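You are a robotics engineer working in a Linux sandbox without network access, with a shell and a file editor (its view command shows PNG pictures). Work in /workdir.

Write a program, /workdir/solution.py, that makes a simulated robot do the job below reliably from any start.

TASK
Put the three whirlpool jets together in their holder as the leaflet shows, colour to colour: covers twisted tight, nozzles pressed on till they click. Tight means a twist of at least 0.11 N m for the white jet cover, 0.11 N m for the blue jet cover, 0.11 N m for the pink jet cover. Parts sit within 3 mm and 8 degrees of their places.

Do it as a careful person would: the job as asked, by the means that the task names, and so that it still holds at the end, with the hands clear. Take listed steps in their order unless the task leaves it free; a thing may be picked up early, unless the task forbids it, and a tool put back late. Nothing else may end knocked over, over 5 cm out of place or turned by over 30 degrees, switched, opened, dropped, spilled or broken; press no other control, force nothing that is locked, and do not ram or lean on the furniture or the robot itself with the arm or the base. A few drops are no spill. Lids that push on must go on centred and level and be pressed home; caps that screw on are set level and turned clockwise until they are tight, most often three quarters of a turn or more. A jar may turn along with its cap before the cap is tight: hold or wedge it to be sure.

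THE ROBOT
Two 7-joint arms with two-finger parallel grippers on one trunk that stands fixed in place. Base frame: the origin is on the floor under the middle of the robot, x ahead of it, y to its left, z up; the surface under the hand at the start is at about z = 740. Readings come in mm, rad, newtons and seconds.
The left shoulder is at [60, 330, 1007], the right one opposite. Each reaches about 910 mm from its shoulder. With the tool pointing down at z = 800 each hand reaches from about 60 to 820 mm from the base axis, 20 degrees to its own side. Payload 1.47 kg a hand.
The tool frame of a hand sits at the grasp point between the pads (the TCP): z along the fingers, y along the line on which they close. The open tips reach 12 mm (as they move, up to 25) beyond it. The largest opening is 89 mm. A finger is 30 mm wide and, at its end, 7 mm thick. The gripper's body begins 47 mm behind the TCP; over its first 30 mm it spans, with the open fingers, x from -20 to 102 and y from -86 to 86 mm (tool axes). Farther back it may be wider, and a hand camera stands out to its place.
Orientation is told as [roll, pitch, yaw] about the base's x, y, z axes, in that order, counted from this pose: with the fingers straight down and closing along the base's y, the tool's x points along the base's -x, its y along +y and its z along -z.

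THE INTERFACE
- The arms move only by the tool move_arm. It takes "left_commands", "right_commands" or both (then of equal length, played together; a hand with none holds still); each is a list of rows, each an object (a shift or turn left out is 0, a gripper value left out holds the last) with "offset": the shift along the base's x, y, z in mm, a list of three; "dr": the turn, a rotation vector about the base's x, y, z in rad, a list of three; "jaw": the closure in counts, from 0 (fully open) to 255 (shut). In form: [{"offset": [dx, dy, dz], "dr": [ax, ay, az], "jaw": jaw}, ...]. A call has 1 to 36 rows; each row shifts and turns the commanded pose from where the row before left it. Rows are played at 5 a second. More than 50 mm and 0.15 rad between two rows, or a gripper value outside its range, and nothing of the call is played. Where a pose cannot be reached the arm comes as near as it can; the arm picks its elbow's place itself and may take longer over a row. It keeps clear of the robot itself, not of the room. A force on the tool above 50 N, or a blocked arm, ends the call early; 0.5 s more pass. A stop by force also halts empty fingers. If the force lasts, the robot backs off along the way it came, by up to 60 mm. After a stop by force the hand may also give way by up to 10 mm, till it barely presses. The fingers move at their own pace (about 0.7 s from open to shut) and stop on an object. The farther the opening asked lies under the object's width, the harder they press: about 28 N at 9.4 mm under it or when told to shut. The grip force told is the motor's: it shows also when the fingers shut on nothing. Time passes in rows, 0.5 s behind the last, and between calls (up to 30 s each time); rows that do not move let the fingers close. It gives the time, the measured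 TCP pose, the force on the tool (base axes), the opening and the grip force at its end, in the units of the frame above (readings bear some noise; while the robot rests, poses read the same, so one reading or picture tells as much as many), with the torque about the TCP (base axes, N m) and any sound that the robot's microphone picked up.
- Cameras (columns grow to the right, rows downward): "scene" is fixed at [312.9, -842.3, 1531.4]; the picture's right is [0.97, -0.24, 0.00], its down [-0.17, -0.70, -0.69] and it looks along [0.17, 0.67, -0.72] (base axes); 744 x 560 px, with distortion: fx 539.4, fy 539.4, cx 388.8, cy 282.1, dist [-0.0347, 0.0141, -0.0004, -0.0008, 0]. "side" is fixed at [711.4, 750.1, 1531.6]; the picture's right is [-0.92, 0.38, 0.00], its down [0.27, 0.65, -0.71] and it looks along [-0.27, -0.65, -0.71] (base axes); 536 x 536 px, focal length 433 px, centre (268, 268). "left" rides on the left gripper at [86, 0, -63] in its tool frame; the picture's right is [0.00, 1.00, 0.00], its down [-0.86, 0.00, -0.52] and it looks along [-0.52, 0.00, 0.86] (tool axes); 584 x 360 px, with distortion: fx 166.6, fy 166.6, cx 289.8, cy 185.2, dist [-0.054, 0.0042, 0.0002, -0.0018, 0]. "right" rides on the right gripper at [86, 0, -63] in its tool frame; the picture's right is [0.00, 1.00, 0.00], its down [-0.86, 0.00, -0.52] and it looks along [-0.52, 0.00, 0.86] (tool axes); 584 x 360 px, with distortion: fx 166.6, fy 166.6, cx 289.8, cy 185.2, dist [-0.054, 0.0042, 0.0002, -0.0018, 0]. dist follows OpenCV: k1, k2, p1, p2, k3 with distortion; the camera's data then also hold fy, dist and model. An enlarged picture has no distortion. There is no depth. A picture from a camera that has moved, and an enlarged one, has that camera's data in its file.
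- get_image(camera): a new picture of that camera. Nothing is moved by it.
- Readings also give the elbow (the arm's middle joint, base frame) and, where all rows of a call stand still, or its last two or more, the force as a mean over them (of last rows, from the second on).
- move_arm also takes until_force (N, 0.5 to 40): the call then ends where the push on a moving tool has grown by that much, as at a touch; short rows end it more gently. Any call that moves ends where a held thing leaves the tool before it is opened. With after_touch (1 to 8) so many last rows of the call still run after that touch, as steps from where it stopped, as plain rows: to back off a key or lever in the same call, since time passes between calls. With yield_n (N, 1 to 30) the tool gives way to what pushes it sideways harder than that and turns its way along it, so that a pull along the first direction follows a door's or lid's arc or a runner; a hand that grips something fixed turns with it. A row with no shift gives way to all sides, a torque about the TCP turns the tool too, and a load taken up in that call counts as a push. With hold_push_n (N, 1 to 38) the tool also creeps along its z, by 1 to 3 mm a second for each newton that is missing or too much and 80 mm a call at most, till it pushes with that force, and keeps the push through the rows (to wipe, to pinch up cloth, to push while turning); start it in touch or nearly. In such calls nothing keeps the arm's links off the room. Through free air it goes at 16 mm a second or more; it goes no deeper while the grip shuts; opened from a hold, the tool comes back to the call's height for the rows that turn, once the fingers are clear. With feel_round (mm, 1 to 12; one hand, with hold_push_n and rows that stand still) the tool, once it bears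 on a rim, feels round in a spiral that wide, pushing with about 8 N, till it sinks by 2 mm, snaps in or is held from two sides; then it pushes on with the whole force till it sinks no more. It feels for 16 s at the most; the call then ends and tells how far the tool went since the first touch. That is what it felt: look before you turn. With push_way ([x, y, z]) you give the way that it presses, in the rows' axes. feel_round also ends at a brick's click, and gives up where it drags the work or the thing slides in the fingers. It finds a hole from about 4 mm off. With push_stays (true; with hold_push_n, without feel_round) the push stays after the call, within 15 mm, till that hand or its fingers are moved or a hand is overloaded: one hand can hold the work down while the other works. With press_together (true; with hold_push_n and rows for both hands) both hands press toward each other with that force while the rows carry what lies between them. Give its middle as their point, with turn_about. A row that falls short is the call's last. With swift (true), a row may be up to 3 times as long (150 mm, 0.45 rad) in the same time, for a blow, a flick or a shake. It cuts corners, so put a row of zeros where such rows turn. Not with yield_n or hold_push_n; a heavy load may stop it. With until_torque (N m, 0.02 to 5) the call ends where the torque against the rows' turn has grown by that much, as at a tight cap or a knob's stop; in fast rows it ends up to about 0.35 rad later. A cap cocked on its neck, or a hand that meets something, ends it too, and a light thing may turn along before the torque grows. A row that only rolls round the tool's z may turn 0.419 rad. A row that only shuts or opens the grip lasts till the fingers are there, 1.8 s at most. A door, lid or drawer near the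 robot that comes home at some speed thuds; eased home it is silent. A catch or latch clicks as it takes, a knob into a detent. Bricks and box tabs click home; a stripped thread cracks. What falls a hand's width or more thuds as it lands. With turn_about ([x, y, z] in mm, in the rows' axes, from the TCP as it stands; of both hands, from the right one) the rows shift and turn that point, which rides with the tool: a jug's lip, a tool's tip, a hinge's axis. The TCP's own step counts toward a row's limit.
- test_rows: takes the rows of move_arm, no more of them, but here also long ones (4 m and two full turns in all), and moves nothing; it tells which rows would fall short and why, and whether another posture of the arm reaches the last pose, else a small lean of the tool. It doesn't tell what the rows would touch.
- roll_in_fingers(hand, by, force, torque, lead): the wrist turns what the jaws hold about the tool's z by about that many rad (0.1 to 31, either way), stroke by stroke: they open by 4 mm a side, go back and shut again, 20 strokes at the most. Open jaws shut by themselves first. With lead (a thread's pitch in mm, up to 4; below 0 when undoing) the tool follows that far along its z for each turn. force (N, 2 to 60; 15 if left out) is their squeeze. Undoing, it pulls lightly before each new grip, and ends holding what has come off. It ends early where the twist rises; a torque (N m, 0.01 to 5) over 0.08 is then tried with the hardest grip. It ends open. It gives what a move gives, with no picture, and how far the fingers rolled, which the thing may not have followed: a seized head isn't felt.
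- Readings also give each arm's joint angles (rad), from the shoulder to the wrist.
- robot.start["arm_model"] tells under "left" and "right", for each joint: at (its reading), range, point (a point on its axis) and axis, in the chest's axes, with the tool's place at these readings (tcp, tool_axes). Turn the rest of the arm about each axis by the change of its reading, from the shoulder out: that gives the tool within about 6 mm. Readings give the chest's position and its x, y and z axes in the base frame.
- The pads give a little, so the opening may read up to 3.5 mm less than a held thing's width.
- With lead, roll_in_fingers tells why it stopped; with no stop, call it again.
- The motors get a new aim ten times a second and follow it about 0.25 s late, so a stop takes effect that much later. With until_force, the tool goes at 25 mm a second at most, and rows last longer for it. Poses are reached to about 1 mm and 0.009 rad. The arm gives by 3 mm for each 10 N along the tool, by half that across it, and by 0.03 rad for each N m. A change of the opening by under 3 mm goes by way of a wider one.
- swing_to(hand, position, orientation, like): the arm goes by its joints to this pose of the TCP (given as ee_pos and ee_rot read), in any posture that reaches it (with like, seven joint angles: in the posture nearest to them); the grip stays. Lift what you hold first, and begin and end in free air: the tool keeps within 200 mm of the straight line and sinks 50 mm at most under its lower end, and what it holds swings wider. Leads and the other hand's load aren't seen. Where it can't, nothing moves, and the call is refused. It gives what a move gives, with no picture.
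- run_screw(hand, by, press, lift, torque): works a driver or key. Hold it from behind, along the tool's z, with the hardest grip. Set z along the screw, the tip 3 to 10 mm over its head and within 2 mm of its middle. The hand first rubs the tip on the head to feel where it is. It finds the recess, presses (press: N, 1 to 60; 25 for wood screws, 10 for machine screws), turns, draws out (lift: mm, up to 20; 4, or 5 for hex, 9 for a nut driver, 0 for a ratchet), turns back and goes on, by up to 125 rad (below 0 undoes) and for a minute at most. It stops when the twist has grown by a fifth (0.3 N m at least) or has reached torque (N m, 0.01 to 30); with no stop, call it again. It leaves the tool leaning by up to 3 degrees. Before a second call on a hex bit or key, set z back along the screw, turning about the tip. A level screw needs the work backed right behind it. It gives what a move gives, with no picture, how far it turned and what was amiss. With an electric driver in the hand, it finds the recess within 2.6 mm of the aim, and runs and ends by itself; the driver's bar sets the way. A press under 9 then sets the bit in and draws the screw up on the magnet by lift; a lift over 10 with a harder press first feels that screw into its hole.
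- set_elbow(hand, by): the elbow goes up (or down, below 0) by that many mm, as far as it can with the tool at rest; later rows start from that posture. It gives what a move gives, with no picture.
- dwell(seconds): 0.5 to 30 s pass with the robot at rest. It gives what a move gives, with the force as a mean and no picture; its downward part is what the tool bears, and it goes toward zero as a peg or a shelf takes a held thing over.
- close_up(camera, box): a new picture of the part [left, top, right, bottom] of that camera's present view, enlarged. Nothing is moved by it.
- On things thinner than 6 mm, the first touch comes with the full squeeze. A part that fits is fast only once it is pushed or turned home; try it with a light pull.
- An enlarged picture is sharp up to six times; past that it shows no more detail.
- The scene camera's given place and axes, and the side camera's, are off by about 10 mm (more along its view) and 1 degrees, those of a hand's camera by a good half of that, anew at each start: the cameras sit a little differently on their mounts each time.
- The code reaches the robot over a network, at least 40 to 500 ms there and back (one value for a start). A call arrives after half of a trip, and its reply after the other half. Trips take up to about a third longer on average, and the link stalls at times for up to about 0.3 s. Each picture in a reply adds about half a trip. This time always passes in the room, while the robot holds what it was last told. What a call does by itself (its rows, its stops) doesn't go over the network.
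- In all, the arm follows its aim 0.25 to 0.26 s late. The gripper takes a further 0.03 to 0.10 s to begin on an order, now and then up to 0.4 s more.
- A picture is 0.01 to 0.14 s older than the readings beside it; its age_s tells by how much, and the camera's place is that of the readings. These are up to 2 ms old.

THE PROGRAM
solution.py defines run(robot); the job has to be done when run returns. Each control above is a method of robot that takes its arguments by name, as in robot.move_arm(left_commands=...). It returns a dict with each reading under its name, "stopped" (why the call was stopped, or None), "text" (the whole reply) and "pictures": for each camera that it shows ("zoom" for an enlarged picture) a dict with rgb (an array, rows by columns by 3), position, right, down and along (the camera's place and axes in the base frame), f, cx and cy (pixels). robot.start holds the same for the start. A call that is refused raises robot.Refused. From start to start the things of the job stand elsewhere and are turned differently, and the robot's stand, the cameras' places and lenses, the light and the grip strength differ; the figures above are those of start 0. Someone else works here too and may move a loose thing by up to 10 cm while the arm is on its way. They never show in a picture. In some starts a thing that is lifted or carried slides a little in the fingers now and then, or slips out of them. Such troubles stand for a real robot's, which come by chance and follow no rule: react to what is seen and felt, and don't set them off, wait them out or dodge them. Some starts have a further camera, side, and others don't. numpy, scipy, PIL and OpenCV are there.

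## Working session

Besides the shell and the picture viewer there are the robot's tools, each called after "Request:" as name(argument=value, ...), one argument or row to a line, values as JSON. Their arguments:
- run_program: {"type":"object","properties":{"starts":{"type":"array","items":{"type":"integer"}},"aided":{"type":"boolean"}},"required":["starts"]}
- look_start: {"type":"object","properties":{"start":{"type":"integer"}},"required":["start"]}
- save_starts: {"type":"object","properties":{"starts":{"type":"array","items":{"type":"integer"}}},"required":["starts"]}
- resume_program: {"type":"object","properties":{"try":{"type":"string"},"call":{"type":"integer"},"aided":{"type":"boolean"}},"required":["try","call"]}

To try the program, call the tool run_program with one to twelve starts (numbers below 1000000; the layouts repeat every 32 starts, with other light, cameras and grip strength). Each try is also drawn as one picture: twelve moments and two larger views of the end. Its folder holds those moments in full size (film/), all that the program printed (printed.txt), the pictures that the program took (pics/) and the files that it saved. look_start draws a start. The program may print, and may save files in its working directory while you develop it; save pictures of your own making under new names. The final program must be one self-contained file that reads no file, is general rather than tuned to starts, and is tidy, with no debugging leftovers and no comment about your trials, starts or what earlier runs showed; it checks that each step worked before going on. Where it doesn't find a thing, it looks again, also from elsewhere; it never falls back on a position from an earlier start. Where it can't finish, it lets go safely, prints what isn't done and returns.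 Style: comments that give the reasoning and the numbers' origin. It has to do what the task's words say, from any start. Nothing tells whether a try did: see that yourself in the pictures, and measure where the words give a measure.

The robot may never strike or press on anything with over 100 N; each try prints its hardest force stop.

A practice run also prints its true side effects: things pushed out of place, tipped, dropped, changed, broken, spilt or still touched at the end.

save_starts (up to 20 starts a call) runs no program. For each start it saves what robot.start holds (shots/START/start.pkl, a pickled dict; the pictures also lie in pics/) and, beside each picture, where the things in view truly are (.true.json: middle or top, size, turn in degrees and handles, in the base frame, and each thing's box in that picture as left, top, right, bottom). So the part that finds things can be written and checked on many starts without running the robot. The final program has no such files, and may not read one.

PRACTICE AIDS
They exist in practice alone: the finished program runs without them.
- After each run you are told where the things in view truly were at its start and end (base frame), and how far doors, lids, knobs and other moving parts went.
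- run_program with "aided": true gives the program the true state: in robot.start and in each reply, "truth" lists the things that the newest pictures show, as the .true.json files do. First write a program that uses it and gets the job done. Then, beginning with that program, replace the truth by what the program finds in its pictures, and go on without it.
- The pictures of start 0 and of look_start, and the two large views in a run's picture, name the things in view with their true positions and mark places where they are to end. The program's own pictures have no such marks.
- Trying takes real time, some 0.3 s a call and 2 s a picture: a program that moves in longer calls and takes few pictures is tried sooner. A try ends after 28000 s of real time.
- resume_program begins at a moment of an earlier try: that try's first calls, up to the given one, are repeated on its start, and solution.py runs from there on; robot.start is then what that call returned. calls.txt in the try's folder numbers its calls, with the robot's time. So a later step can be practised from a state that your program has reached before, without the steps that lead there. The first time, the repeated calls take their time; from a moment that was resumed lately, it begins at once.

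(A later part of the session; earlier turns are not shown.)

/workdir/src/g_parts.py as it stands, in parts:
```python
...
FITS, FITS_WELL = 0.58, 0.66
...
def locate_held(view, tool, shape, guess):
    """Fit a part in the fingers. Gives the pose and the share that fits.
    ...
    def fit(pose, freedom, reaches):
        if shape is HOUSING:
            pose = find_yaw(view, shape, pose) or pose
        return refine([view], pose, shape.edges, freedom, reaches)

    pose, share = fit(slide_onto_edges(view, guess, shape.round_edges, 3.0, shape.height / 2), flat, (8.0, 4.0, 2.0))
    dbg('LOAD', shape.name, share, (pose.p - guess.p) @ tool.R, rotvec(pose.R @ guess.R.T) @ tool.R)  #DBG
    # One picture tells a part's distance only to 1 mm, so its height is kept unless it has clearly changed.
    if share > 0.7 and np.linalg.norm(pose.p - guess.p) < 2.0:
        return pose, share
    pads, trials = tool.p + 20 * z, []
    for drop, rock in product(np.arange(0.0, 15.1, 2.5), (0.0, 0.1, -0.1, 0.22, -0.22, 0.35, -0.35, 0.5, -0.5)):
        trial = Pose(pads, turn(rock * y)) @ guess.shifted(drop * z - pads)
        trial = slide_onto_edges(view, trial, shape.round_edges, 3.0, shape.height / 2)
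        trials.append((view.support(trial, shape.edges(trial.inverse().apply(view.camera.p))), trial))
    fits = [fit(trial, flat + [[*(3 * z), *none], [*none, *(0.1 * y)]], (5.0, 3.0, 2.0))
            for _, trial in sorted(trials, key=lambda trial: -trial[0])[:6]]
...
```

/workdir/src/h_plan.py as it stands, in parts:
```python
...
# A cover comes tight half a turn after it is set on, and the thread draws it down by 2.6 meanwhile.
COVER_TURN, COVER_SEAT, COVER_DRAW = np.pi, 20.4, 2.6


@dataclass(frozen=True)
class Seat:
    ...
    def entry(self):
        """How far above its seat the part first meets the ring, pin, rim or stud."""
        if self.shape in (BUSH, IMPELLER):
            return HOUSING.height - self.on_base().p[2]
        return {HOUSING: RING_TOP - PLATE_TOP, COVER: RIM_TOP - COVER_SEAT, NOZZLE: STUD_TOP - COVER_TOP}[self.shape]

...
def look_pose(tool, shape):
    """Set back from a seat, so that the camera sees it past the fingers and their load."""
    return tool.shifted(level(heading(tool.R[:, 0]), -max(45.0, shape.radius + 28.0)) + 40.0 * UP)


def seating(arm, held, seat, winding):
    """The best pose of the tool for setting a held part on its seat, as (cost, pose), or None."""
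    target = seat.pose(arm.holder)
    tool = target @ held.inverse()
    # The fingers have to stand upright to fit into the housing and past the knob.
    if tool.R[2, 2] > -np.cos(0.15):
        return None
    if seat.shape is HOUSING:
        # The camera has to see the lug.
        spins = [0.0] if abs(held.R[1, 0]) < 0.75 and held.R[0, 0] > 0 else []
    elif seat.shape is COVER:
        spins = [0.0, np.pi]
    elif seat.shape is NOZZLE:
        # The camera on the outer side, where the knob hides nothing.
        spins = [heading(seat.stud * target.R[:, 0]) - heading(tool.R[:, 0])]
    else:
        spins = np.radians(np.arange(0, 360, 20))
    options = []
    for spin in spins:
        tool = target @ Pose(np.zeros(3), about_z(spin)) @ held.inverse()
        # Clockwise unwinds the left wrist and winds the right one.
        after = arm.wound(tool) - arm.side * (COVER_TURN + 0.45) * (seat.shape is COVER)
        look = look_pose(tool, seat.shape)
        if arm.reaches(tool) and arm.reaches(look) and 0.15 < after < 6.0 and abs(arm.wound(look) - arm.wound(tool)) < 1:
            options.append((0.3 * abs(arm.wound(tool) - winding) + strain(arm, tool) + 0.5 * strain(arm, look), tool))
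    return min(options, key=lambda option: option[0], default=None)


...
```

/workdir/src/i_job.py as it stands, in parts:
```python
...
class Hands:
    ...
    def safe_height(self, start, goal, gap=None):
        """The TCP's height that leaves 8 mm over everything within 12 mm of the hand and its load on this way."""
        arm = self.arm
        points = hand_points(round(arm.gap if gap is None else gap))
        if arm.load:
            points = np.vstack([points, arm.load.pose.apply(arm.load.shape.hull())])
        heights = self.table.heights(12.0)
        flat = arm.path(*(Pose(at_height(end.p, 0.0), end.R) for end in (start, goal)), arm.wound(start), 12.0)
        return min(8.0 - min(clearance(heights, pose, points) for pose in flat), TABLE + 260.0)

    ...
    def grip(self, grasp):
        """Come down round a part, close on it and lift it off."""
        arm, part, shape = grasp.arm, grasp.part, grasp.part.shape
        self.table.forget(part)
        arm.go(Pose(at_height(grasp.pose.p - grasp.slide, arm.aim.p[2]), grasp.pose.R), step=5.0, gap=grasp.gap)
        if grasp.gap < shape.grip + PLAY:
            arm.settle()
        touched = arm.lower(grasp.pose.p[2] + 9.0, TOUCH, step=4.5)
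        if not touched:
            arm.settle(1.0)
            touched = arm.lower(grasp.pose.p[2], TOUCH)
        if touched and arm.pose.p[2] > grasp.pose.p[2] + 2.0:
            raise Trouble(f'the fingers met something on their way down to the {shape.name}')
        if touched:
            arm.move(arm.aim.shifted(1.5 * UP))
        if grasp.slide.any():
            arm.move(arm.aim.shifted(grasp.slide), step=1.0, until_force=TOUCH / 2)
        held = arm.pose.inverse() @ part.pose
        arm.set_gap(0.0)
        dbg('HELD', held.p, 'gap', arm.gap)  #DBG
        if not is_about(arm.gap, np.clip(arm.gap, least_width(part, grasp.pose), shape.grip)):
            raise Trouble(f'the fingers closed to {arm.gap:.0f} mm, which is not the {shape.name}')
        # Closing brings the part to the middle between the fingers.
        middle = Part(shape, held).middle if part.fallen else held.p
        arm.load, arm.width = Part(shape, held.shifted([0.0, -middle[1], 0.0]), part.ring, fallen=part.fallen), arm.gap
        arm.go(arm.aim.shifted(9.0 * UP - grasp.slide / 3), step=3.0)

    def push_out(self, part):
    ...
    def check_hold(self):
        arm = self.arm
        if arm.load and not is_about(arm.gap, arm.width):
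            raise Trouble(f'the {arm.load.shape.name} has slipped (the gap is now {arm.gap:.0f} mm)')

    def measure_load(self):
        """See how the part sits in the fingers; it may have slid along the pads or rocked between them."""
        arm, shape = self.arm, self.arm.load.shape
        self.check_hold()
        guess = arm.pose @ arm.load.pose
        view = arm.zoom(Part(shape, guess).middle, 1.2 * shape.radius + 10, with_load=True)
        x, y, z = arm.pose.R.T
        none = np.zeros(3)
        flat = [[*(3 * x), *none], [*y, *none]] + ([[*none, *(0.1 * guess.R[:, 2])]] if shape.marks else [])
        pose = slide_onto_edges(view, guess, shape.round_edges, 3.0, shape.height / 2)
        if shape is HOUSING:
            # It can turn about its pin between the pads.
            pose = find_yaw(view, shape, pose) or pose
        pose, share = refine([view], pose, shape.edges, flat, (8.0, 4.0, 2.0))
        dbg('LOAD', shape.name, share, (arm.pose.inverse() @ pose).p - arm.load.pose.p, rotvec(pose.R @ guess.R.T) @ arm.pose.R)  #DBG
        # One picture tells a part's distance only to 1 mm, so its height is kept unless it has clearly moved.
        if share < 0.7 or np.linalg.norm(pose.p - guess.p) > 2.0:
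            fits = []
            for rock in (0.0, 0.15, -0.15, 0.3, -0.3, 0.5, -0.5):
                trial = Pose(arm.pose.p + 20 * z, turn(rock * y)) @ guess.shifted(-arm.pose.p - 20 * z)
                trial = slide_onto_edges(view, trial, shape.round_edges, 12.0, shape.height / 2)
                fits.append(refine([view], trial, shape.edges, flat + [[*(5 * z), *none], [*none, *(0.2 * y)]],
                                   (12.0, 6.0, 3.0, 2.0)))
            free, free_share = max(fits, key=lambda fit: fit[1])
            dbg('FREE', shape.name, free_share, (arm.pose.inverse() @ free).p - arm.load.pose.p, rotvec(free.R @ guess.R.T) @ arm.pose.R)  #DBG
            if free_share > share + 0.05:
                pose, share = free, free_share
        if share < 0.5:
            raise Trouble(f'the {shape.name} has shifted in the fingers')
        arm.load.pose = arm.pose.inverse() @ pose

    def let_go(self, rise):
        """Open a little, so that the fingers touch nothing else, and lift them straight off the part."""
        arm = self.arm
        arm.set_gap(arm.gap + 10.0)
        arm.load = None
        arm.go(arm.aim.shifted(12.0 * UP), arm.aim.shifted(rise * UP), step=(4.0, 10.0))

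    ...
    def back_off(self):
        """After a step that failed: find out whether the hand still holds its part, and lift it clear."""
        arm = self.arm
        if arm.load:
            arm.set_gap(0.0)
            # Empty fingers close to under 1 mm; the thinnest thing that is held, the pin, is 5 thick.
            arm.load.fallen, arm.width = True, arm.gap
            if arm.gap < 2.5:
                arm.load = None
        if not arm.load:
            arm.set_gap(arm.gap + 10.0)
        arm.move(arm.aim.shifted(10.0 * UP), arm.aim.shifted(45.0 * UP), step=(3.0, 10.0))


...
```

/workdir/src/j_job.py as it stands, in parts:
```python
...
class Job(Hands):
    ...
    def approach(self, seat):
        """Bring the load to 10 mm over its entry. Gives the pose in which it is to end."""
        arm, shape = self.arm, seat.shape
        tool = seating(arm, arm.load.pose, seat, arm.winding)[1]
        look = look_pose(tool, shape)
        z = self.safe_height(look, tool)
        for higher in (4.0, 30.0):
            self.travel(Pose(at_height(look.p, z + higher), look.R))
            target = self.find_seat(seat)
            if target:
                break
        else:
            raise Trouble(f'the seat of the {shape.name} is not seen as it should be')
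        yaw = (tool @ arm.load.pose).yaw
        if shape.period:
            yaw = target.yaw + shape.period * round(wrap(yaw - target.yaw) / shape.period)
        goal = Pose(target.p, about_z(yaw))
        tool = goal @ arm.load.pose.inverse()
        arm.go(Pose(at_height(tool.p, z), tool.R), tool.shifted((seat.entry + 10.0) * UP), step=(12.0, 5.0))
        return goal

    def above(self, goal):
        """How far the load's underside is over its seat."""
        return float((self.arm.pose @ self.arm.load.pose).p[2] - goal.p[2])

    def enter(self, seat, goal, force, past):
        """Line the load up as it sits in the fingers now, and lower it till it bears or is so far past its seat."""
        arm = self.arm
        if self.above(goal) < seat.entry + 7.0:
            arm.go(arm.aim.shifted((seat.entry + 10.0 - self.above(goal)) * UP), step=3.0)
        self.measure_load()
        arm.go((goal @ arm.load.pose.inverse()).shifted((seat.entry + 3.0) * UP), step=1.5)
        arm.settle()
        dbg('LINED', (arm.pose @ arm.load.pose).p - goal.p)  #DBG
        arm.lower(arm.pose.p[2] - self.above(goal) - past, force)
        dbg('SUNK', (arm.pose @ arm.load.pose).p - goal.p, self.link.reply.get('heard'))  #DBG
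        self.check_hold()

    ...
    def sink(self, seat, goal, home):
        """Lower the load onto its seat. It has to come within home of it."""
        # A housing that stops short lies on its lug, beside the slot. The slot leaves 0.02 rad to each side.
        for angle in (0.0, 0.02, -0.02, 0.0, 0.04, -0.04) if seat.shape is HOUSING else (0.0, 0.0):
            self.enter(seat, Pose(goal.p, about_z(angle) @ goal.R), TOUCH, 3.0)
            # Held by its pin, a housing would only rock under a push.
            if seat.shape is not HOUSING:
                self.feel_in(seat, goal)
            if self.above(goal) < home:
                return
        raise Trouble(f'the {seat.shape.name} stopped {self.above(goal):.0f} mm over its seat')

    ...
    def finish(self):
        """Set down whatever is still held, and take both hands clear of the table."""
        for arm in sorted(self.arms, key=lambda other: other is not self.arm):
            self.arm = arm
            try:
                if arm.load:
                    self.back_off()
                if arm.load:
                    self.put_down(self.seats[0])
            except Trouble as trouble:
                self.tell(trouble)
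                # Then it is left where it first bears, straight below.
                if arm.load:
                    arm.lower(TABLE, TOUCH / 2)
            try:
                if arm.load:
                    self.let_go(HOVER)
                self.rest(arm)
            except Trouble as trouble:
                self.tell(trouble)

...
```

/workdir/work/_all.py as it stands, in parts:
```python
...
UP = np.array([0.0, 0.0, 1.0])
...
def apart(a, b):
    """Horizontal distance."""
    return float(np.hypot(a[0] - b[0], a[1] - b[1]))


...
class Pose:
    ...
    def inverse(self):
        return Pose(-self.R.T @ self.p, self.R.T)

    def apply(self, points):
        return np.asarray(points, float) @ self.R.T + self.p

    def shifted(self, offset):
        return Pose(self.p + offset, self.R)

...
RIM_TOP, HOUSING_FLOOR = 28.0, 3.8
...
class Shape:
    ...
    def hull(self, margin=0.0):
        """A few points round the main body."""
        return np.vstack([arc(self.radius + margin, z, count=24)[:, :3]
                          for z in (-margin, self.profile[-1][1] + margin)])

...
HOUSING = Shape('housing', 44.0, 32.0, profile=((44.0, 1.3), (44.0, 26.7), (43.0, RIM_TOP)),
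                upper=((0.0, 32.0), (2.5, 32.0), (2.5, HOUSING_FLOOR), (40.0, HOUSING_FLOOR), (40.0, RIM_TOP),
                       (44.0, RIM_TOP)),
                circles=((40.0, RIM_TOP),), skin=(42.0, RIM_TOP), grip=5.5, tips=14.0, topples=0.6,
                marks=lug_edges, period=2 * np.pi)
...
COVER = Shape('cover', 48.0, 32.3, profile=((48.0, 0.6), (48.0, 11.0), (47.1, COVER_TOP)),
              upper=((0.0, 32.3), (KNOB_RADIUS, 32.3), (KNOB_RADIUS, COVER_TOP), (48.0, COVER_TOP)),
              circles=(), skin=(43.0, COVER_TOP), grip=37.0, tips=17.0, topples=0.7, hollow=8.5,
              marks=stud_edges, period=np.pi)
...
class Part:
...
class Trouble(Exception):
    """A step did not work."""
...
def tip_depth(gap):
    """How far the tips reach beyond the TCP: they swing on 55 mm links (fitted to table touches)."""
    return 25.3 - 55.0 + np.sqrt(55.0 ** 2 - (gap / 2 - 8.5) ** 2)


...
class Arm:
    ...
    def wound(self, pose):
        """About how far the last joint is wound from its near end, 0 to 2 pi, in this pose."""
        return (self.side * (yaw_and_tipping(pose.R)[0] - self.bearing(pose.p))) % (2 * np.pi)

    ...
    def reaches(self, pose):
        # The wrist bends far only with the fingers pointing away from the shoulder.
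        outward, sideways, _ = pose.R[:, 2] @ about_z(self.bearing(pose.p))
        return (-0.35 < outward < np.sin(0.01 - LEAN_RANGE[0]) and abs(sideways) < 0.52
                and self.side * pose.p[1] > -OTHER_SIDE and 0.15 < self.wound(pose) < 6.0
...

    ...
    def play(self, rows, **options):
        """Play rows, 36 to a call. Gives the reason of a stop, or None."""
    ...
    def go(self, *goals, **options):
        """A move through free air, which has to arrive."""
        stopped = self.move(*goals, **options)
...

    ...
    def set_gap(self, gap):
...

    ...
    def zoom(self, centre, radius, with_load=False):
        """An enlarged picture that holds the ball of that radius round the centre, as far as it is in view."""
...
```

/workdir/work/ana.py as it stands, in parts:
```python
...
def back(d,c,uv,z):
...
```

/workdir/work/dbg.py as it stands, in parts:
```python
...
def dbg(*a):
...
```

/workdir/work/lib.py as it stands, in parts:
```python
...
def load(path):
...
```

```bash
cd /workdir; cat src/c_view.py src/e_calib.py src/f_table.py; cat work/m10.py work/m5.py
```

```text
# ----------------------------------------------------------------------------------------------
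# Pictures
# ----------------------------------------------------------------------------------------------

class View:
    """One picture and its camera.

    mount is the error of the camera's given pose: a rotation vector and a shift, in its own axes.
    """

    def __init__(self, picture, mount=np.zeros(6)):
        self.rgb = np.ascontiguousarray(picture['rgb'], dtype=np.uint8)
        axes = np.column_stack([picture['right'], picture['down'], picture['along']])
        self.given = Pose(np.array(picture['position'], float), Rotation.from_matrix(axes).as_matrix())
        self.f = np.array([picture['f'], picture.get('fy', picture['f'])], float)
        # cx and cy count from the picture's corner, array indices from the first pixel's middle.
        self.centre = np.array([picture['cx'], picture['cy']], float) - 0.5
        self.dist = picture.get('dist')
        self.covered = np.zeros(self.rgb.shape[:2], np.uint8)
        self.set_mount(mount)
        # The square root evens out the grain between dark and bright parts.
        self.tone = cv2.GaussianBlur(np.sqrt(self.rgb.astype(np.float32)), (0, 0), 0.8)
        self.slope_u = cv2.Sobel(self.tone, cv2.CV_32F, 1, 0, scale=0.125)
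        self.slope_v = cv2.Sobel(self.tone, cv2.CV_32F, 0, 1, scale=0.125)
        self.grain = max(float(np.median(np.linalg.norm(self.slope_u, axis=2))), 0.02)

    def set_mount(self, mount):
        self.camera = self.given @ Pose(np.array(mount[3:6], float), turn(mount[:3]))

    def project(self, points):
        q = (np.asarray(points, float) - self.camera.p) @ self.camera.R
        u = q[..., :2] / np.maximum(q[..., 2:], 1e-3)
        if self.dist is not None:
            k1, k2, p1, p2, k3 = self.dist
            x, y = np.clip(u[..., :1], -4, 4), np.clip(u[..., 1:], -4, 4)
            r2 = x * x + y * y
            u = u * (1 + r2 * (k1 + r2 * (k2 + r2 * k3))) + np.concatenate(
                [2 * p1 * x * y + p2 * (r2 + 2 * x * x), p1 * (r2 + 2 * y * y) + 2 * p2 * x * y], -1)
        return u * self.f + self.centre

    def on_plane(self, pixel, z):
        """Where the ray through a pixel of an undistorted picture meets the height z."""
        ray = self.camera.R @ np.append((pixel - self.centre) / self.f, 1.0)
        return self.camera.p + ray * (z - self.camera.p[2]) / ray[2]

    def pixel_size(self, point):
        return float((point - self.camera.p) @ self.camera.R[:, 2] / self.f[0])

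    def shows(self, pixels, margin=3):
        rows, cols = self.covered.shape
        u, v = pixels[..., 0], pixels[..., 1]
        inside = (u > margin) & (u < cols - 1 - margin) & (v > margin) & (v < rows - 1 - margin)
        return inside & (self.covered[np.clip(v, 0, rows - 1).astype(int), np.clip(u, 0, cols - 1).astype(int)] == 0)

    def cover(self, corners):
        """Leave out what lies behind the convex body with these corners."""
        outline = cv2.convexHull(np.clip(self.project(corners), -5000, 5000).astype(np.int32))
        cv2.fillConvexPoly(self.covered, outline, 1)

    @staticmethod
    def sample(image, pixels):
        grid = pixels.reshape(len(pixels), -1, 2).astype(np.float32)
        values = cv2.remap(image, grid[..., 0], grid[..., 1], cv2.INTER_LINEAR, borderMode=cv2.BORDER_REPLICATE)
        return values.reshape(pixels.shape[:-1] + image.shape[2:])

    def colours_at(self, points):
        """The colours at these points in space, and which of them the picture shows."""
        pixels = self.project(points)
        return self.sample(self.rgb, pixels).astype(np.float32), self.shows(pixels, 1)

    def contrast(self, pixels, normals):
        """Strength of an edge across the normals; pixels is [edge point, trial, 2]."""
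        slope = (self.sample(self.slope_u, pixels) * normals[:, None, :1]
                 + self.sample(self.slope_v, pixels) * normals[:, None, 1:])
        return np.linalg.norm(slope, axis=-1)

    def outline(self, pose, edges):
        """The edge points that the picture shows, with their pixels and normals."""
        pixels = self.project(pose.apply(edges[:, :3]))
        along = self.project(pose.apply(edges[:, :3] + 0.05 * edges[:, 3:])) - pixels
        along /= np.maximum(np.linalg.norm(along, axis=1), 1e-9)[:, None]
        keep = self.shows(pixels)
        return edges[keep, :3], pixels[keep], along[keep, ::-1] * [1, -1]

    def support(self, pose, edges):
        """Mean edge strength along an outline, from 0 to 1; strong edges don't outvote weak ones."""
        _, pixels, normals = self.outline(pose, edges)
        if len(pixels) == 0:
            return 0.0
        strength = self.contrast(pixels[:, None], normals)
        return float(np.mean(strength / (strength + 6 * self.grain)))

    def best_shift(self, pose, edges, reach):
        """The shift in pixels, by up to reach mm, that lays an outline best on the picture's edges."""
        _, pixels, normals = self.outline(pose, edges)
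        if len(pixels) < 8:
            return np.zeros(2)
        pixels, normals = pixels[::1 + len(pixels) // 200], normals[::1 + len(pixels) // 200]
        steps = 1.5 * np.arange(1, min(reach / self.pixel_size(pose.p) / 1.5, 60) + 1)
        steps = np.concatenate([-steps[::-1], [0.0], steps])
        shifts = np.stack(np.meshgrid(steps, steps), -1).reshape(-1, 2)
        strength = self.contrast(pixels[:, None] + shifts, normals)
        return shifts[np.argmax(np.mean(strength / (strength + 6 * self.grain), axis=0))]

    def match(self, pose, edges, reach, shift=np.zeros(2)):
        """Pair each edge point with the clearest edge within reach pixels across it.

        Gives the points, the pixels found, the normals, and how many points were in view.
        """
        points, pixels, normals = self.outline(pose, edges)
        if len(points) == 0:
            return points, pixels, normals, 0
        pixels = pixels + shift
        steps = np.arange(-reach, reach + 0.1, 0.5)
        strength = self.contrast(pixels[:, None] + steps[None, :, None] * normals[:, None], normals)
        peak = (strength[:, 1:-1] >= strength[:, :-2]) & (strength[:, 1:-1] > strength[:, 2:])
        merit = strength[:, 1:-1] * peak * np.exp(-0.5 * (steps[1:-1] / reach) ** 2)
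        row, k = np.arange(len(points)), np.argmax(merit, axis=1) + 1
        before, top, after = strength[row, k - 1], strength[row, k], strength[row, k + 1]
        good = peak[row, k - 1] & (top > 3 * self.grain)
        offset = steps[k] + 0.25 * (before - after) / np.minimum(before - 2 * top + after, -1e-6)
        return points[good], (pixels + offset[:, None] * normals)[good], normals[good], len(points)

    def misfit(self, pose, matches):
        """Distance in pixels of each matched edge point from its edge."""
        points, pixels, normals, _ = matches
        return np.sum((self.project(pose.apply(points)) - pixels) * normals, axis=1)


def refine(views, pose, edges_from, freedom, reaches=(4.0, 2.5, 2.0)):
    """Fit a pose to the edges in one or more pictures. Gives the pose and the share of its outline that fits.

    edges_from(eye) gives the model's edge points as seen from eye, both in the model's frame.
    freedom holds rows of [shift, turn], each one standard deviation of what may be off.
    """
    freedom = np.array(freedom, float)

    def moved(x):
        step = x @ freedom
        return Pose(pose.p + step[:3], turn(step[3:]) @ pose.R)

    def misfits(x):
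        trial = moved(x)
        return [view.misfit(trial, pairs) for view, pairs in zip(views, matches)]

    x = np.zeros(len(freedom))
    for reach in reaches:
        now = moved(x)
        matches = [view.match(now, edges_from(now.inverse().apply(view.camera.p)), reach) for view in views]
        if sum(len(pairs[0]) for pairs in matches) < 12:
            return now, 0.0
        x = least_squares(lambda v: np.concatenate(misfits(v) + [0.5 * v]), x,
                          loss='cauchy', f_scale=0.25 * reach, max_nfev=12).x
    close = sum(np.sum(np.abs(errors) < max(1.0, 0.3 / view.pixel_size(pose.p)))
                for view, errors in zip(views, misfits(x)))
    return moved(x), float(close / sum(pairs[3] for pairs in matches))


def slide_onto_edges(view, pose, edges_from, reach, z):
    """Shift a pose horizontally to where its outline, of mean height z, fits best."""
    shift = view.best_shift(pose, edges_from(pose.inverse().apply(view.camera.p)), reach)
    middle = pose.p + z * UP
    return pose.shifted(view.on_plane(view.project(middle) + shift, middle[2]) - middle)


SLIDE = [[5, 0, 0, 0, 0, 0], [0, 5, 0, 0, 0, 0]]
SPIN = [[0, 0, 0, 0, 0, 0.1]]
RISE = [[0, 0, 3, 0, 0, 0]]
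ROCK = [[0, 0, 0, 0.1, 0, 0], [0, 0, 0, 0, 0.1, 0]]


def find_holder(view):
    """Search the whole table for three dark rings in a row. Gives the pose and the correlation."""
    cell = 3.0
    grid = plan_grid((100, 1100), (-750, 750), TABLE + 12, cell)
    colours, seen = view.colours_at(grid)
    grey = np.log(colours.max(axis=2) + 10)
    dark = np.clip(cv2.blur(grey, (11, 11)) - grey, -0.5, 0.5) * seen
    local = plan_grid((-201, 202), (-201, 202), 0, cell)
    best = (-1.0, None)
    for yaw in np.radians(np.arange(-90, 90, 3.0)):
        q = local @ about_z(yaw)
        radius = np.hypot(q[..., 0], q[..., 1] - np.clip(np.round(q[..., 1] / RING_PITCH), -1, 1) * RING_PITCH)
        pattern = cv2.GaussianBlur((np.abs(radius - 48) < 4.5).astype(np.float32), (0, 0), 1.0)
        pattern -= cv2.blur(pattern, (11, 11))
        score = cv2.matchTemplate(dark.astype(np.float32), pattern, cv2.TM_CCORR) / np.sum(pattern ** 2)
        i, j = np.unravel_index(np.argmax(score), score.shape)
        if score[i, j] > best[0]:
            middle = grid[i + len(local) // 2, j + len(local) // 2]
            best = (float(score[i, j]), Pose(at_height(middle, TABLE), about_z(yaw)))
    score, pose = best
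    # The rings look the same from both ends; the coloured labels lie on the side of the slots.
    poses = [pose, Pose(pose.p, pose.R @ about_z(np.pi))]
    return max(poses, key=lambda p: np.ptp(np.diff(np.log(label_colours(view, p) + 5)), axis=0).sum()), score


def label_colours(view, holder):
    spots = plan_grid((-3, 3.1), (-15, 15.1), LABEL_TOP, 3.0).reshape(-1, 3)
    return np.array([np.median(view.colours_at(holder.apply(spots + [LABEL_X, y, 0]))[0], axis=0)
                     for y in (-RING_PITCH, 0.0, RING_PITCH)])


# ----------------------------------------------------------------------------------------------
# The hand cameras sit several mm and half a degree off their given places, which is more than
# the parts' play. The holder, seen from several sides, tells by how much.
# ----------------------------------------------------------------------------------------------

def holder_in_view(view, holder):
    """Fit the holder to one picture, from several guesses at its distance and yaw. Gives pose and share."""
    fits = []
    for yaw, nearer in product((0.0, 0.04, -0.04), (0.0, 9.0, -9.0)):
        guess = Pose(holder.p - nearer * view.camera.R[:, 2], about_z(yaw) @ holder.R)
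        seen = slide_onto_edges(view, guess, holder_edges, 25.0, PLATE_TOP)
        seen, _ = refine([view], seen, holder_edges, SLIDE + SPIN + [[0, 0, 10, 0, 0, 0]], (8.0, 5.0, 3.0))
        fits.append(refine([view], seen, holder_edges, SLIDE + SPIN + RISE + ROCK))
        if fits[-1][1] > 0.85:
            break
    return max(fits, key=lambda fit: fit[1])


def holder_matches(view, holder):
    return view.match(holder, holder_edges(holder.inverse().apply(view.camera.p)), 2.0)


def adjust(mount, holder, views, matches):
    """Find the mount and the holder's pose that fit all views at once."""
    def placed(x):
        return Pose(x[6:9], about_z(x[9]))

    def misfit(x):
        errors = []
        for view, pairs in zip(views, matches):
            view.set_mount(x[:6])
            errors.append(view.misfit(placed(x), pairs))
        errors = np.concatenate(errors)
        # Errors beyond half a pixel count less. What the task says of the mount, and of the table's
        # height, keeps the fits sane while there are few views.
        return np.concatenate([errors / (1 + (2 * errors) ** 2) ** 0.25, x[:3] / 0.01, x[3:6] / 5.0, [x[8] - TABLE]])

    x = least_squares(misfit, np.concatenate([mount, holder.p, [holder.yaw]]), x_scale='jac', max_nfev=40).x
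    misfit(x)
    return x[:6], placed(x)


def calibration_views(arm, holder, offset):
    """Pictures of the two rings on the arm's own side.

    Turning the hand tells the camera's sideways error, leaning it the error in height, and a change
    of distance its error in direction. Rows: winding, lean, height, set-back.
    """
    target = holder.apply([-20.0, 0.0, 0.0]) + [0.0, arm.side * (RING_PITCH / 2 + offset), 0.0]
    bearing = arm.bearing(target)
    for wound, lean, height, back in ((0.45, 0.0, 220, 0), (0.45, 0.0, 110, 10), (1.7, 0.0, 110, 10),
                                      (3.1, 0.0, 110, 10), (3.1, -0.5, 120, 40)):
        arm.go(Pose(target - level(bearing, back) + (height + offset) * UP,
                    tool_axes(bearing + arm.side * wound, lean)), gap=FULL_GAP)
        yield arm.zoom(target, 95.0)


def calibrate(holder, pictures):
    """Gives the camera's mount and the holder's pose, or raises Trouble if the pictures disagree."""
    mount, views, matches = np.zeros(6), [], []
    for view in pictures:
        view.set_mount(mount)
        seen, share = holder_in_view(view, holder)
        if share > 0.7:
            views.append(view)
            matches.append(holder_matches(view, seen))
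            mount, holder = adjust(mount, holder, views, matches)
    if len(views) >= 4:
        matches = [holder_matches(view, holder) for view in views]
        mount, holder = adjust(mount, holder, views, matches)
        shares = [np.sum(np.abs(view.misfit(holder, pairs)) < 1.0) / pairs[3] for view, pairs in zip(views, matches)]
        dbg('CAL', np.array(shares), mount[:3] * 1000, mount[3:], holder.p, holder.yaw)  #DBG
        if min(shares) > 0.65 and np.abs(mount[:3]).max() < 0.05 and np.abs(mount[3:]).max() < 20:
            return mount, holder
    raise Trouble('the pictures of the holder do not agree')


# ----------------------------------------------------------------------------------------------
# Finding the parts: whatever hides the table's own colour is a thing, and an enlarged picture of
# it tells which
# ----------------------------------------------------------------------------------------------

CELL = 2.0
MAP = plan_grid((100, 1150), (-800, 800), TABLE + 5, CELL)


def hue(colours):
    """Red and blue against green, as logarithms: the same in light and in shade."""
    tone = np.log(np.asarray(colours, float) + 8)
    return tone[..., ::2] - tone[..., 1:2]


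def holder_distance(holder, points):
    """Horizontal distance from the holder's plate; below zero over it."""
    q = holder.inverse().apply(points)
    dx = np.abs(q[..., 0] - np.mean(PLATE_X)) - np.ptp(PLATE_X) / 2
    dy = np.abs(q[..., 1]) - PLATE_Y
    return np.hypot(np.maximum(dx, 0), np.maximum(dy, 0)) + np.minimum(np.maximum(dx, dy), 0)


def table_hue(view, holder):
    """The table's colour in this camera, taken from a band round the holder."""
    colours, seen = view.colours_at(MAP)
    return np.median(hue(colours[seen & (np.abs(holder_distance(holder, MAP) - 60) < 45)]), axis=0)


def bare_table(view, colour):
    """Where on the map a picture shows bare table, and where it shows anything."""
    colours, seen = view.colours_at(MAP)
    # Beyond 65 degrees from the vertical a part's picture is smeared over too much table.
    eye = view.camera.p
    seen &= np.hypot(MAP[..., 0] - eye[0], MAP[..., 1] - eye[1]) < 2.1 * (eye[2] - TABLE)
    # As a share of the table's own saturation, its sheen reads 0.65, the bush 0.45 and white 0.15.
    hues = cv2.GaussianBlur(hue(colours).astype(np.float32), (0, 0), 0.8)
    share = hues @ colour / (colour @ colour)
    like = seen & (np.linalg.norm(hues - share[..., None] * colour, axis=2) < 0.12) & (np.abs(share - 1.1) < 0.6)
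    # The sheen changes slowly from place to place, so each cell is compared with its surroundings too.
    around = cv2.blur(share * like, (25, 25)) / np.maximum(cv2.blur(like.astype(float), (25, 25)), 1e-3)
    return ndimage.binary_opening(like & (share > 0.75 * around), np.ones((2, 2))), seen


def islands(bare, known):
    """Middles and radii of the round patches that hide the table, the largest first."""
    things = ndimage.binary_closing(known & ~bare, np.ones((3, 3)))
    depth = cv2.distanceTransform(things.astype(np.uint8), cv2.DIST_L2, 5) * CELL
    peaks = np.argwhere((depth == ndimage.maximum_filter(depth, 7)) & (depth > 5.0) & (depth < 64.0))
    found = []
    for i, j in sorted(peaks, key=lambda peak: -depth[peak[0], peak[1]]):
        middle, radius = MAP[i, j], float(depth[i, j])
        if any(apart(middle, other) < 1.25 * size + 8 for other, size in found):
            continue
        cells = np.round(arc(1.2 * radius + 12, 0)[:, :2] / CELL + [i, j]).astype(int)
        cells = tuple(np.clip(cells, 0, np.array(bare.shape) - 1).T)
        # A part has table round it, where that can be seen; the corner of a big thing hasn't.
        if bare[cells].mean() > max(0.3, 0.55 * known[cells].mean()):
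            found.append((middle, radius))
    return found


# drops small parts into the hard spots, and injects errors for the fallback paths
_approach=Job.approach; _DONE=set(); _RNG=[]
def _rng(self):
    if not _RNG:
        st=self.link.robot.start; _RNG.append(np.random.default_rng(int(abs(st['left_ee_pos'][0]*10)+abs(st['right_ee_pos'][1]*10))+_SEED))
    return _RNG[0]
def _dropping(self,seat):
    arm=self.arm; rng=_rng(self); n=seat.shape.name
    if seat not in _DONE:
        _DONE.add(seat)
        if rng.random()<_P[n]:
            for _ in range(200):
                if n=='bush' and rng.random()<.75: q=np.array([0,125.*rng.integers(-1,2),0])+level(rng.uniform(0,7),rng.uniform(24,33))
                elif n in('bush','nozzle'): q=np.array([rng.uniform(-14,14),62.5*rng.choice([-1,1])+rng.uniform(-3,3),0])
                else: q=np.array([rng.uniform(-60,60),rng.uniform(-150,150),0])
                spot=arm.holder.apply(q)
                if arm.side*spot[1]>-120: break
            R=tool_axes(arm.bearing(spot)+arm.side*np.clip(arm.winding,.8,5.4))
            A=Pose(at_height(spot-R@arm.load.pose.p,TABLE),R); z=self.safe_height(A,A)
            self.travel(Pose(at_height(A.p,z),R)); arm.settle()
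            if n in('bush','nozzle'): arm.lower(z-8,5.)
            arm.set_gap(arm.gap+6)
            dbg('DROP',n,q); print('test drop',n,q.round())
            raise Trouble('test drop')
    goal=_approach(self,seat)
    if ('off',seat) not in _DONE:
        _DONE.add(('off',seat))
        if rng.random()<_OFF:
            d=level(rng.uniform(0,7),rng.uniform(2,3)); dbg('OFFSET',n,d); print('test offset',n,d.round(1)); return goal.shifted(d)
    return goal
Job.approach=_dropping
_twist=Job.twist
def _short(self,goal):
    if 'twist' in _DONE or _rng(self).random()>.25: return _twist(self,goal)
    _DONE.add('twist'); play=self.arm.play; print('test short twist')
    self.arm.play=lambda rows,**o: None if len(rows)==34 else play(rows,**o)
    try: return _twist(self,goal)
    finally: del self.arm.play
Job.twist=_short
_cal=calibrate
def calibrate(h,p):
    r=_cal(h,p)
    if 'cal' not in _DONE and int(r[1].p[0]*10)%2: _DONE.add('cal'); raise Trouble('test calibration failure')
    return r
_SEED=0; _OFF=.2; _P=dict(housing=0,bush=.9,impeller=.2,cover=.1,nozzle=.45)
_run=run
def run(robot):
    try: _run(robot)
    finally: _save(robot)
_run=run
def run(robot):
    try: _run(robot)
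    finally: _save(robot)
```

```bash
cd /workdir; cp -r src work/src_020; python3 - <<'EOF'
import re
def sub(path, old, new, count=1):
    s=open(path).read()
    assert s.count(old)>=1, (path, old[:60])
    assert count!=1 or s.count(old)==1, ('multi', path, old[:60])
    open(path,'w').write(s.replace(old,new))
# 1. in-hand measurement
s=open('src/i_job.py').read()
a=s.index('    def measure_load(self):'); b=s.index('    def let_go(self, rise):')
s=s[:a]+'''    def measure_load(self):
        """See how the part sits in the fingers. One that has slid or rocked far has to be gripped anew."""
        arm, shape = self.arm, self.arm.load.shape
        self.check_hold()
        guess = arm.pose @ arm.load.pose
        view = arm.zoom(Part(shape, guess).middle, 1.2 * shape.radius + 14, with_load=True)
        pose, share = locate_held(view, arm.pose, shape, guess)
        if share < FITS:
            raise Trouble(f'the {shape.name} is not seen in the fingers as it should be')
        arm.load.pose = arm.pose.inverse() @ pose
        slid = arm.load.pose.inverse().apply(tip_depth(shape.grip) * UP)[2] - shape.tips
        dbg('SLID', slid, np.pi - arm.load.pose.tilt)  #DBG
        if slid > 4.0 or arm.load.pose.tilt < np.pi - 0.15:
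            raise Trouble(f'the {shape.name} has shifted in the fingers')

    def loosen(self):
        """A cover that has been down on a housing catches its thread and would lift it. Turning it back frees it."""
        arm = self.arm
        pose = arm.pose @ arm.load.pose
        # The cover may hang lower than it was last seen.
        if arm.load.shape is COVER and any(part.shape is HOUSING and apart(part.middle, pose.p) < 6.0
                                           and pose.p[2] - part.pose.p[2] < RIM_TOP + 12.0
                                           for part in self.table.placed):
            arm.play([{'dr': [0, 0, COVER_BACK / 5]}] * 5, turn_about=((pose.p - arm.pose.p) * [1, 1, 0]).tolist())
            arm.aim = arm.pose
            dbg('LOOSENED')  #DBG

'''+s[b:]
open('src/i_job.py','w').write(s)
sub('src/i_job.py','''            points = np.vstack([points, arm.load.pose.apply(arm.load.shape.hull())])
''','''            # A load may slide down in the fingers, so it gets 5 more.
            points = np.vstack([points, arm.load.pose.apply(arm.load.shape.hull()) + [0.0, 0.0, 5.0]])
''')
sub('src/i_job.py','''        arm.go(arm.aim.shifted(9.0 * UP - grasp.slide / 3), step=3.0)
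''','''        self.loosen()
        arm.go(arm.aim.shifted(9.0 * UP - grasp.slide / 3), step=3.0)
''')
sub('src/i_job.py','''        if not arm.load:
            arm.set_gap(arm.gap + 10.0)
''','''        if arm.load:
            self.loosen()
        else:
            arm.set_gap(arm.gap + 10.0)
''')
sub('src/h_plan.py','''COVER_TURN, COVER_SEAT, COVER_DRAW = np.pi, 20.4, 2.6
''','''COVER_TURN, COVER_SEAT, COVER_DRAW = np.pi, 20.4, 2.6
# The wrist keeps room to turn it so much farther, and so far back.
COVER_ON, COVER_BACK = 0.45, 0.5
''')
sub('src/h_plan.py','''        after = arm.wound(tool) - arm.side * (COVER_TURN + 0.45) * (seat.shape is COVER)
        look = look_pose(tool, seat.shape)
        if arm.reaches(tool) and arm.reaches(look) and 0.15 < after < 6.0 and abs(arm.wound(look) - arm.wound(tool)) < 1:
''','''        ends = arm.wound(tool) - arm.side * np.array([COVER_TURN + COVER_ON, -COVER_BACK]) * (seat.shape is COVER)
        look = look_pose(tool, seat.shape)
        if (arm.reaches(tool) and arm.reaches(look) and 0.15 < min(ends) and max(ends) < 6.0
                and abs(arm.wound(look) - arm.wound(tool)) < 1):
''')
sub('src/g_parts.py','if share > 0.7 and np.linalg.norm(pose.p - guess.p) < 2.0:','if share > 0.85 and np.linalg.norm(pose.p - guess.p) < 2.0:')
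sub('src/j_job.py','"""Bring the load to 10 mm over its entry.','"""Bring the load to 15 mm over its entry.')
sub('src/j_job.py','tool.shifted((seat.entry + 10.0) * UP), step=(12.0, 5.0))','tool.shifted((seat.entry + 15.0) * UP), step=(12.0, 5.0))')
sub('src/j_job.py','''        if self.above(goal) < seat.entry + 7.0:
            arm.go(arm.aim.shifted((seat.entry + 10.0 - self.above(goal)) * UP), step=3.0)
''','''        if self.above(goal) < seat.entry + 7.0:
            arm.go(arm.aim.shifted((seat.entry + 15.0 - self.above(goal)) * UP), step=3.0)
''')
sub('src/j_job.py','''        for angle in (0.0, 0.02, -0.02, 0.0, 0.04, -0.04) if seat.shape is HOUSING else (0.0, 0.0):
''','''        # A cover has one try, as it can't be lifted straight off again.
        for angle in {HOUSING: (0.0, 0.02, -0.02, 0.0, 0.04, -0.04), COVER: (0.0,)}.get(seat.shape, (0.0, 0.0)):
''')
EOF
ls; ls runs 2>/dev/null | tail -3; cat work/lg.sh; cat work/dbg.py; cat work/t31.py; python3 - <<'EOF'
import pickle,glob
p=sorted(glob.glob('/workdir/shots/*/start.pkl'))[0]
s=pickle.load(open(p,'rb')); print(s['arm_model']['left']['range'])
EOF
```

```text
pics
runs
shots
solution.py
src
start0
work
020_start66
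020_start73
020_start77
#!/bin/bash
# lg.sh run from to : compact log between call numbers
awk -v a=$2 -v b=$3 '/^  #/{c=substr($1,2)+0} c>=a && c<=b' /workdir/runs/$1/debug.txt | grep -vE "^  +(yaw|ident)" | sed -E "s/, /,/g; s/ r\[[^]]*\]//; s/ j7 [-0-9.]+//; s/; the commanded pose is now the measured one//; s/'turn_about':[^]]*\]//" | cut -c1-${4:-170}


# ---- development only
import pickle as _pk, traceback as _tb, time as _tm
_LOG=[]; _DBG=open('debug.txt','w')
def dbg(*a):
    print(*[np.round(x,2).tolist() if isinstance(x,np.ndarray) else round(x,3) if isinstance(x,float) else x for x in a],file=_DBG,flush=True)
_call0=Link.call
def _call(self,name,**a):
    r=_call0(self,name,**a)
    _LOG.append((name,a,{k:v for k,v in r.items() if k!='pictures'},list(r.get('pictures',{}))))
    if r.get('pictures'): dbg('  #%d pic %s'%(len(_LOG),name))
    elif 'left_ee_pos' in r:
        h=a.get('hand') or ('left' if 'left_commands' in a else 'right')
        extra=[l for l in r['text'].split('\n') if not l.startswith(('clock','left_','right_','chest')) and 'joints allow' not in l]
        o={k:v for k,v in a.items() if 'commands' not in k}
        dbg('  #%d t%.0f %s n%d %s p%s r%s F%s M%s gap %.1f/%.0f j7 %.2f %s'%(len(_LOG),r['clock'],h[0],len(a.get(h+'_commands',[])),o or '',r[h+'_ee_pos'],r[h+'_ee_rot'],r.get(h+'_mean force',r[h+'_contact_force']),r[h+'_moment'][2],r[h+'_finger_gap'],r[h+'_grasp_force'],r[h+'_joint angles'][6],' | '.join(extra)[:400]))
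    return r
Link.call=_call
def _save(robot):
    _pk.dump(({k:v for k,v in robot.start.items() if k!='pictures'},_LOG),open('log.pkl','wb'))
def _checkpoint(job):
    T=job.table; P=lambda p:(p.shape.name,p.pose.p,p.pose.R,p.ring)
    _pk.dump(dict(bare=np.packbits(T.bare),loose=[P(p) for p in T.loose],placed=[P(p) for p in T.placed],done=18-len(job.seats),arm=job.arm.name,
        arms=[(a.mount,a.holder.p,a.holder.R,a.table_hue,a.label_hues,a.aim.p,a.aim.R) for a in job.arms]),open('cp_%d.pkl'%len(_LOG),'wb'))
# in-hand fit: real slides and synthetic ones
import sys; sys.path.insert(0,'/workdir/work')
from lib import *
import _all, re
_all.VERBOSE[0]=False
from multiprocessing import Pool
def cases(run):
    out=[]; first=False
    for l in open('/workdir/runs/'+run+'/debug.txt'):
        if ' pic ' in l: c=int(l.split()[0][1:])
        if l.startswith('HELD'): held=np.array(eval(l[5:l.index(']')+1])); first=True
        if l.startswith('LOAD') and first: first=False; out.append((run,c,l.split()[1],held,float(l.split()[2])))
    return out
RS={}
def prep(run,c,name,held):
    if run not in RS: RS[run]=JRun(run)
    R=RS[run]; v=R.view(c); P,g=R.state(c); shape=[s for s in SHAPES if s.name==name][0]; H=R.cal[R.hand(c)][1]
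    return v,P,shape,Pose(P.apply(held*[1,0,1]),about_z(H.yaw+(np.pi if shape is HOUSING else np.pi/2)))
def synth(a):
    run,c,name,held,sh=a; v,P,shape,guess=prep(run,c,name,held); ref,s0=locate_held(v,P,shape,guess); rng=np.random.default_rng(c)
    d=rng.uniform(1,{'bush':5,'impeller':8}.get(name,13)); rock=rng.choice([0,0,1])*rng.uniform(-.3,.3); pads=P.apply([0,0,20])
    g=(Pose(pads,turn(rock*P.R[:,1]))@ref.shifted(-pads)).shifted(P.R@[rng.normal()*.5,rng.normal()*.5,-d]); t0=time.time()
    p,s=locate_held(v,P,shape,g)
    return name,run[4:],c,round(d,1),round(rock,2),round(s0,2),round(s,2),((p.p-ref.p)@P.R).round(1).tolist(),round(angle_between(p,ref),2),round(time.time()-t0,1)
if __name__=='__main__':
    ims=[]
    for run,c in (('016_start35',362),('020_start64',751),('020_start77',556),('016_start35',122)):
        a=[x for x in cases(run) if x[1]==c][0]; v,P,shape,guess=prep(*a[:4]); p,s=locate_held(v,P,shape,guess)
        print(run,c,round(s,2),((p.p-guess.p)@P.R).round(1),(rotvec(p.R@guess.R.T)@P.R).round(2))
    A=[x for r in ('018_start39','018_start40','016_start42','016_start43','016_start47','020_start77') for x in cases(r) if x[4]>.6]
    with Pool(2) as p: O=p.map(synth,A)
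    for n in [s.name for s in SHAPES]:
        o=[x for x in O if x[0]==n]; e=np.abs([x[7] for x in o]); print(n,len(o),'share',np.percentile([x[6] for x in o],[0,10,50]),'err med',np.median(e,0),'t',np.mean([x[9] for x in o]).round(1))
        for x in o:
            if np.abs(x[7]).max()>1.3 or x[8]>.07: print('   ',*x[1:9])
[[-3.05433, 3.05433], [-2.02458, 2.05949], [-3.05433, 3.05433], [-0.05236, 3.15905], [-3.05433, 3.05433], [-1.65806, 3.10669], [-3.05433, 3.05433]]
```

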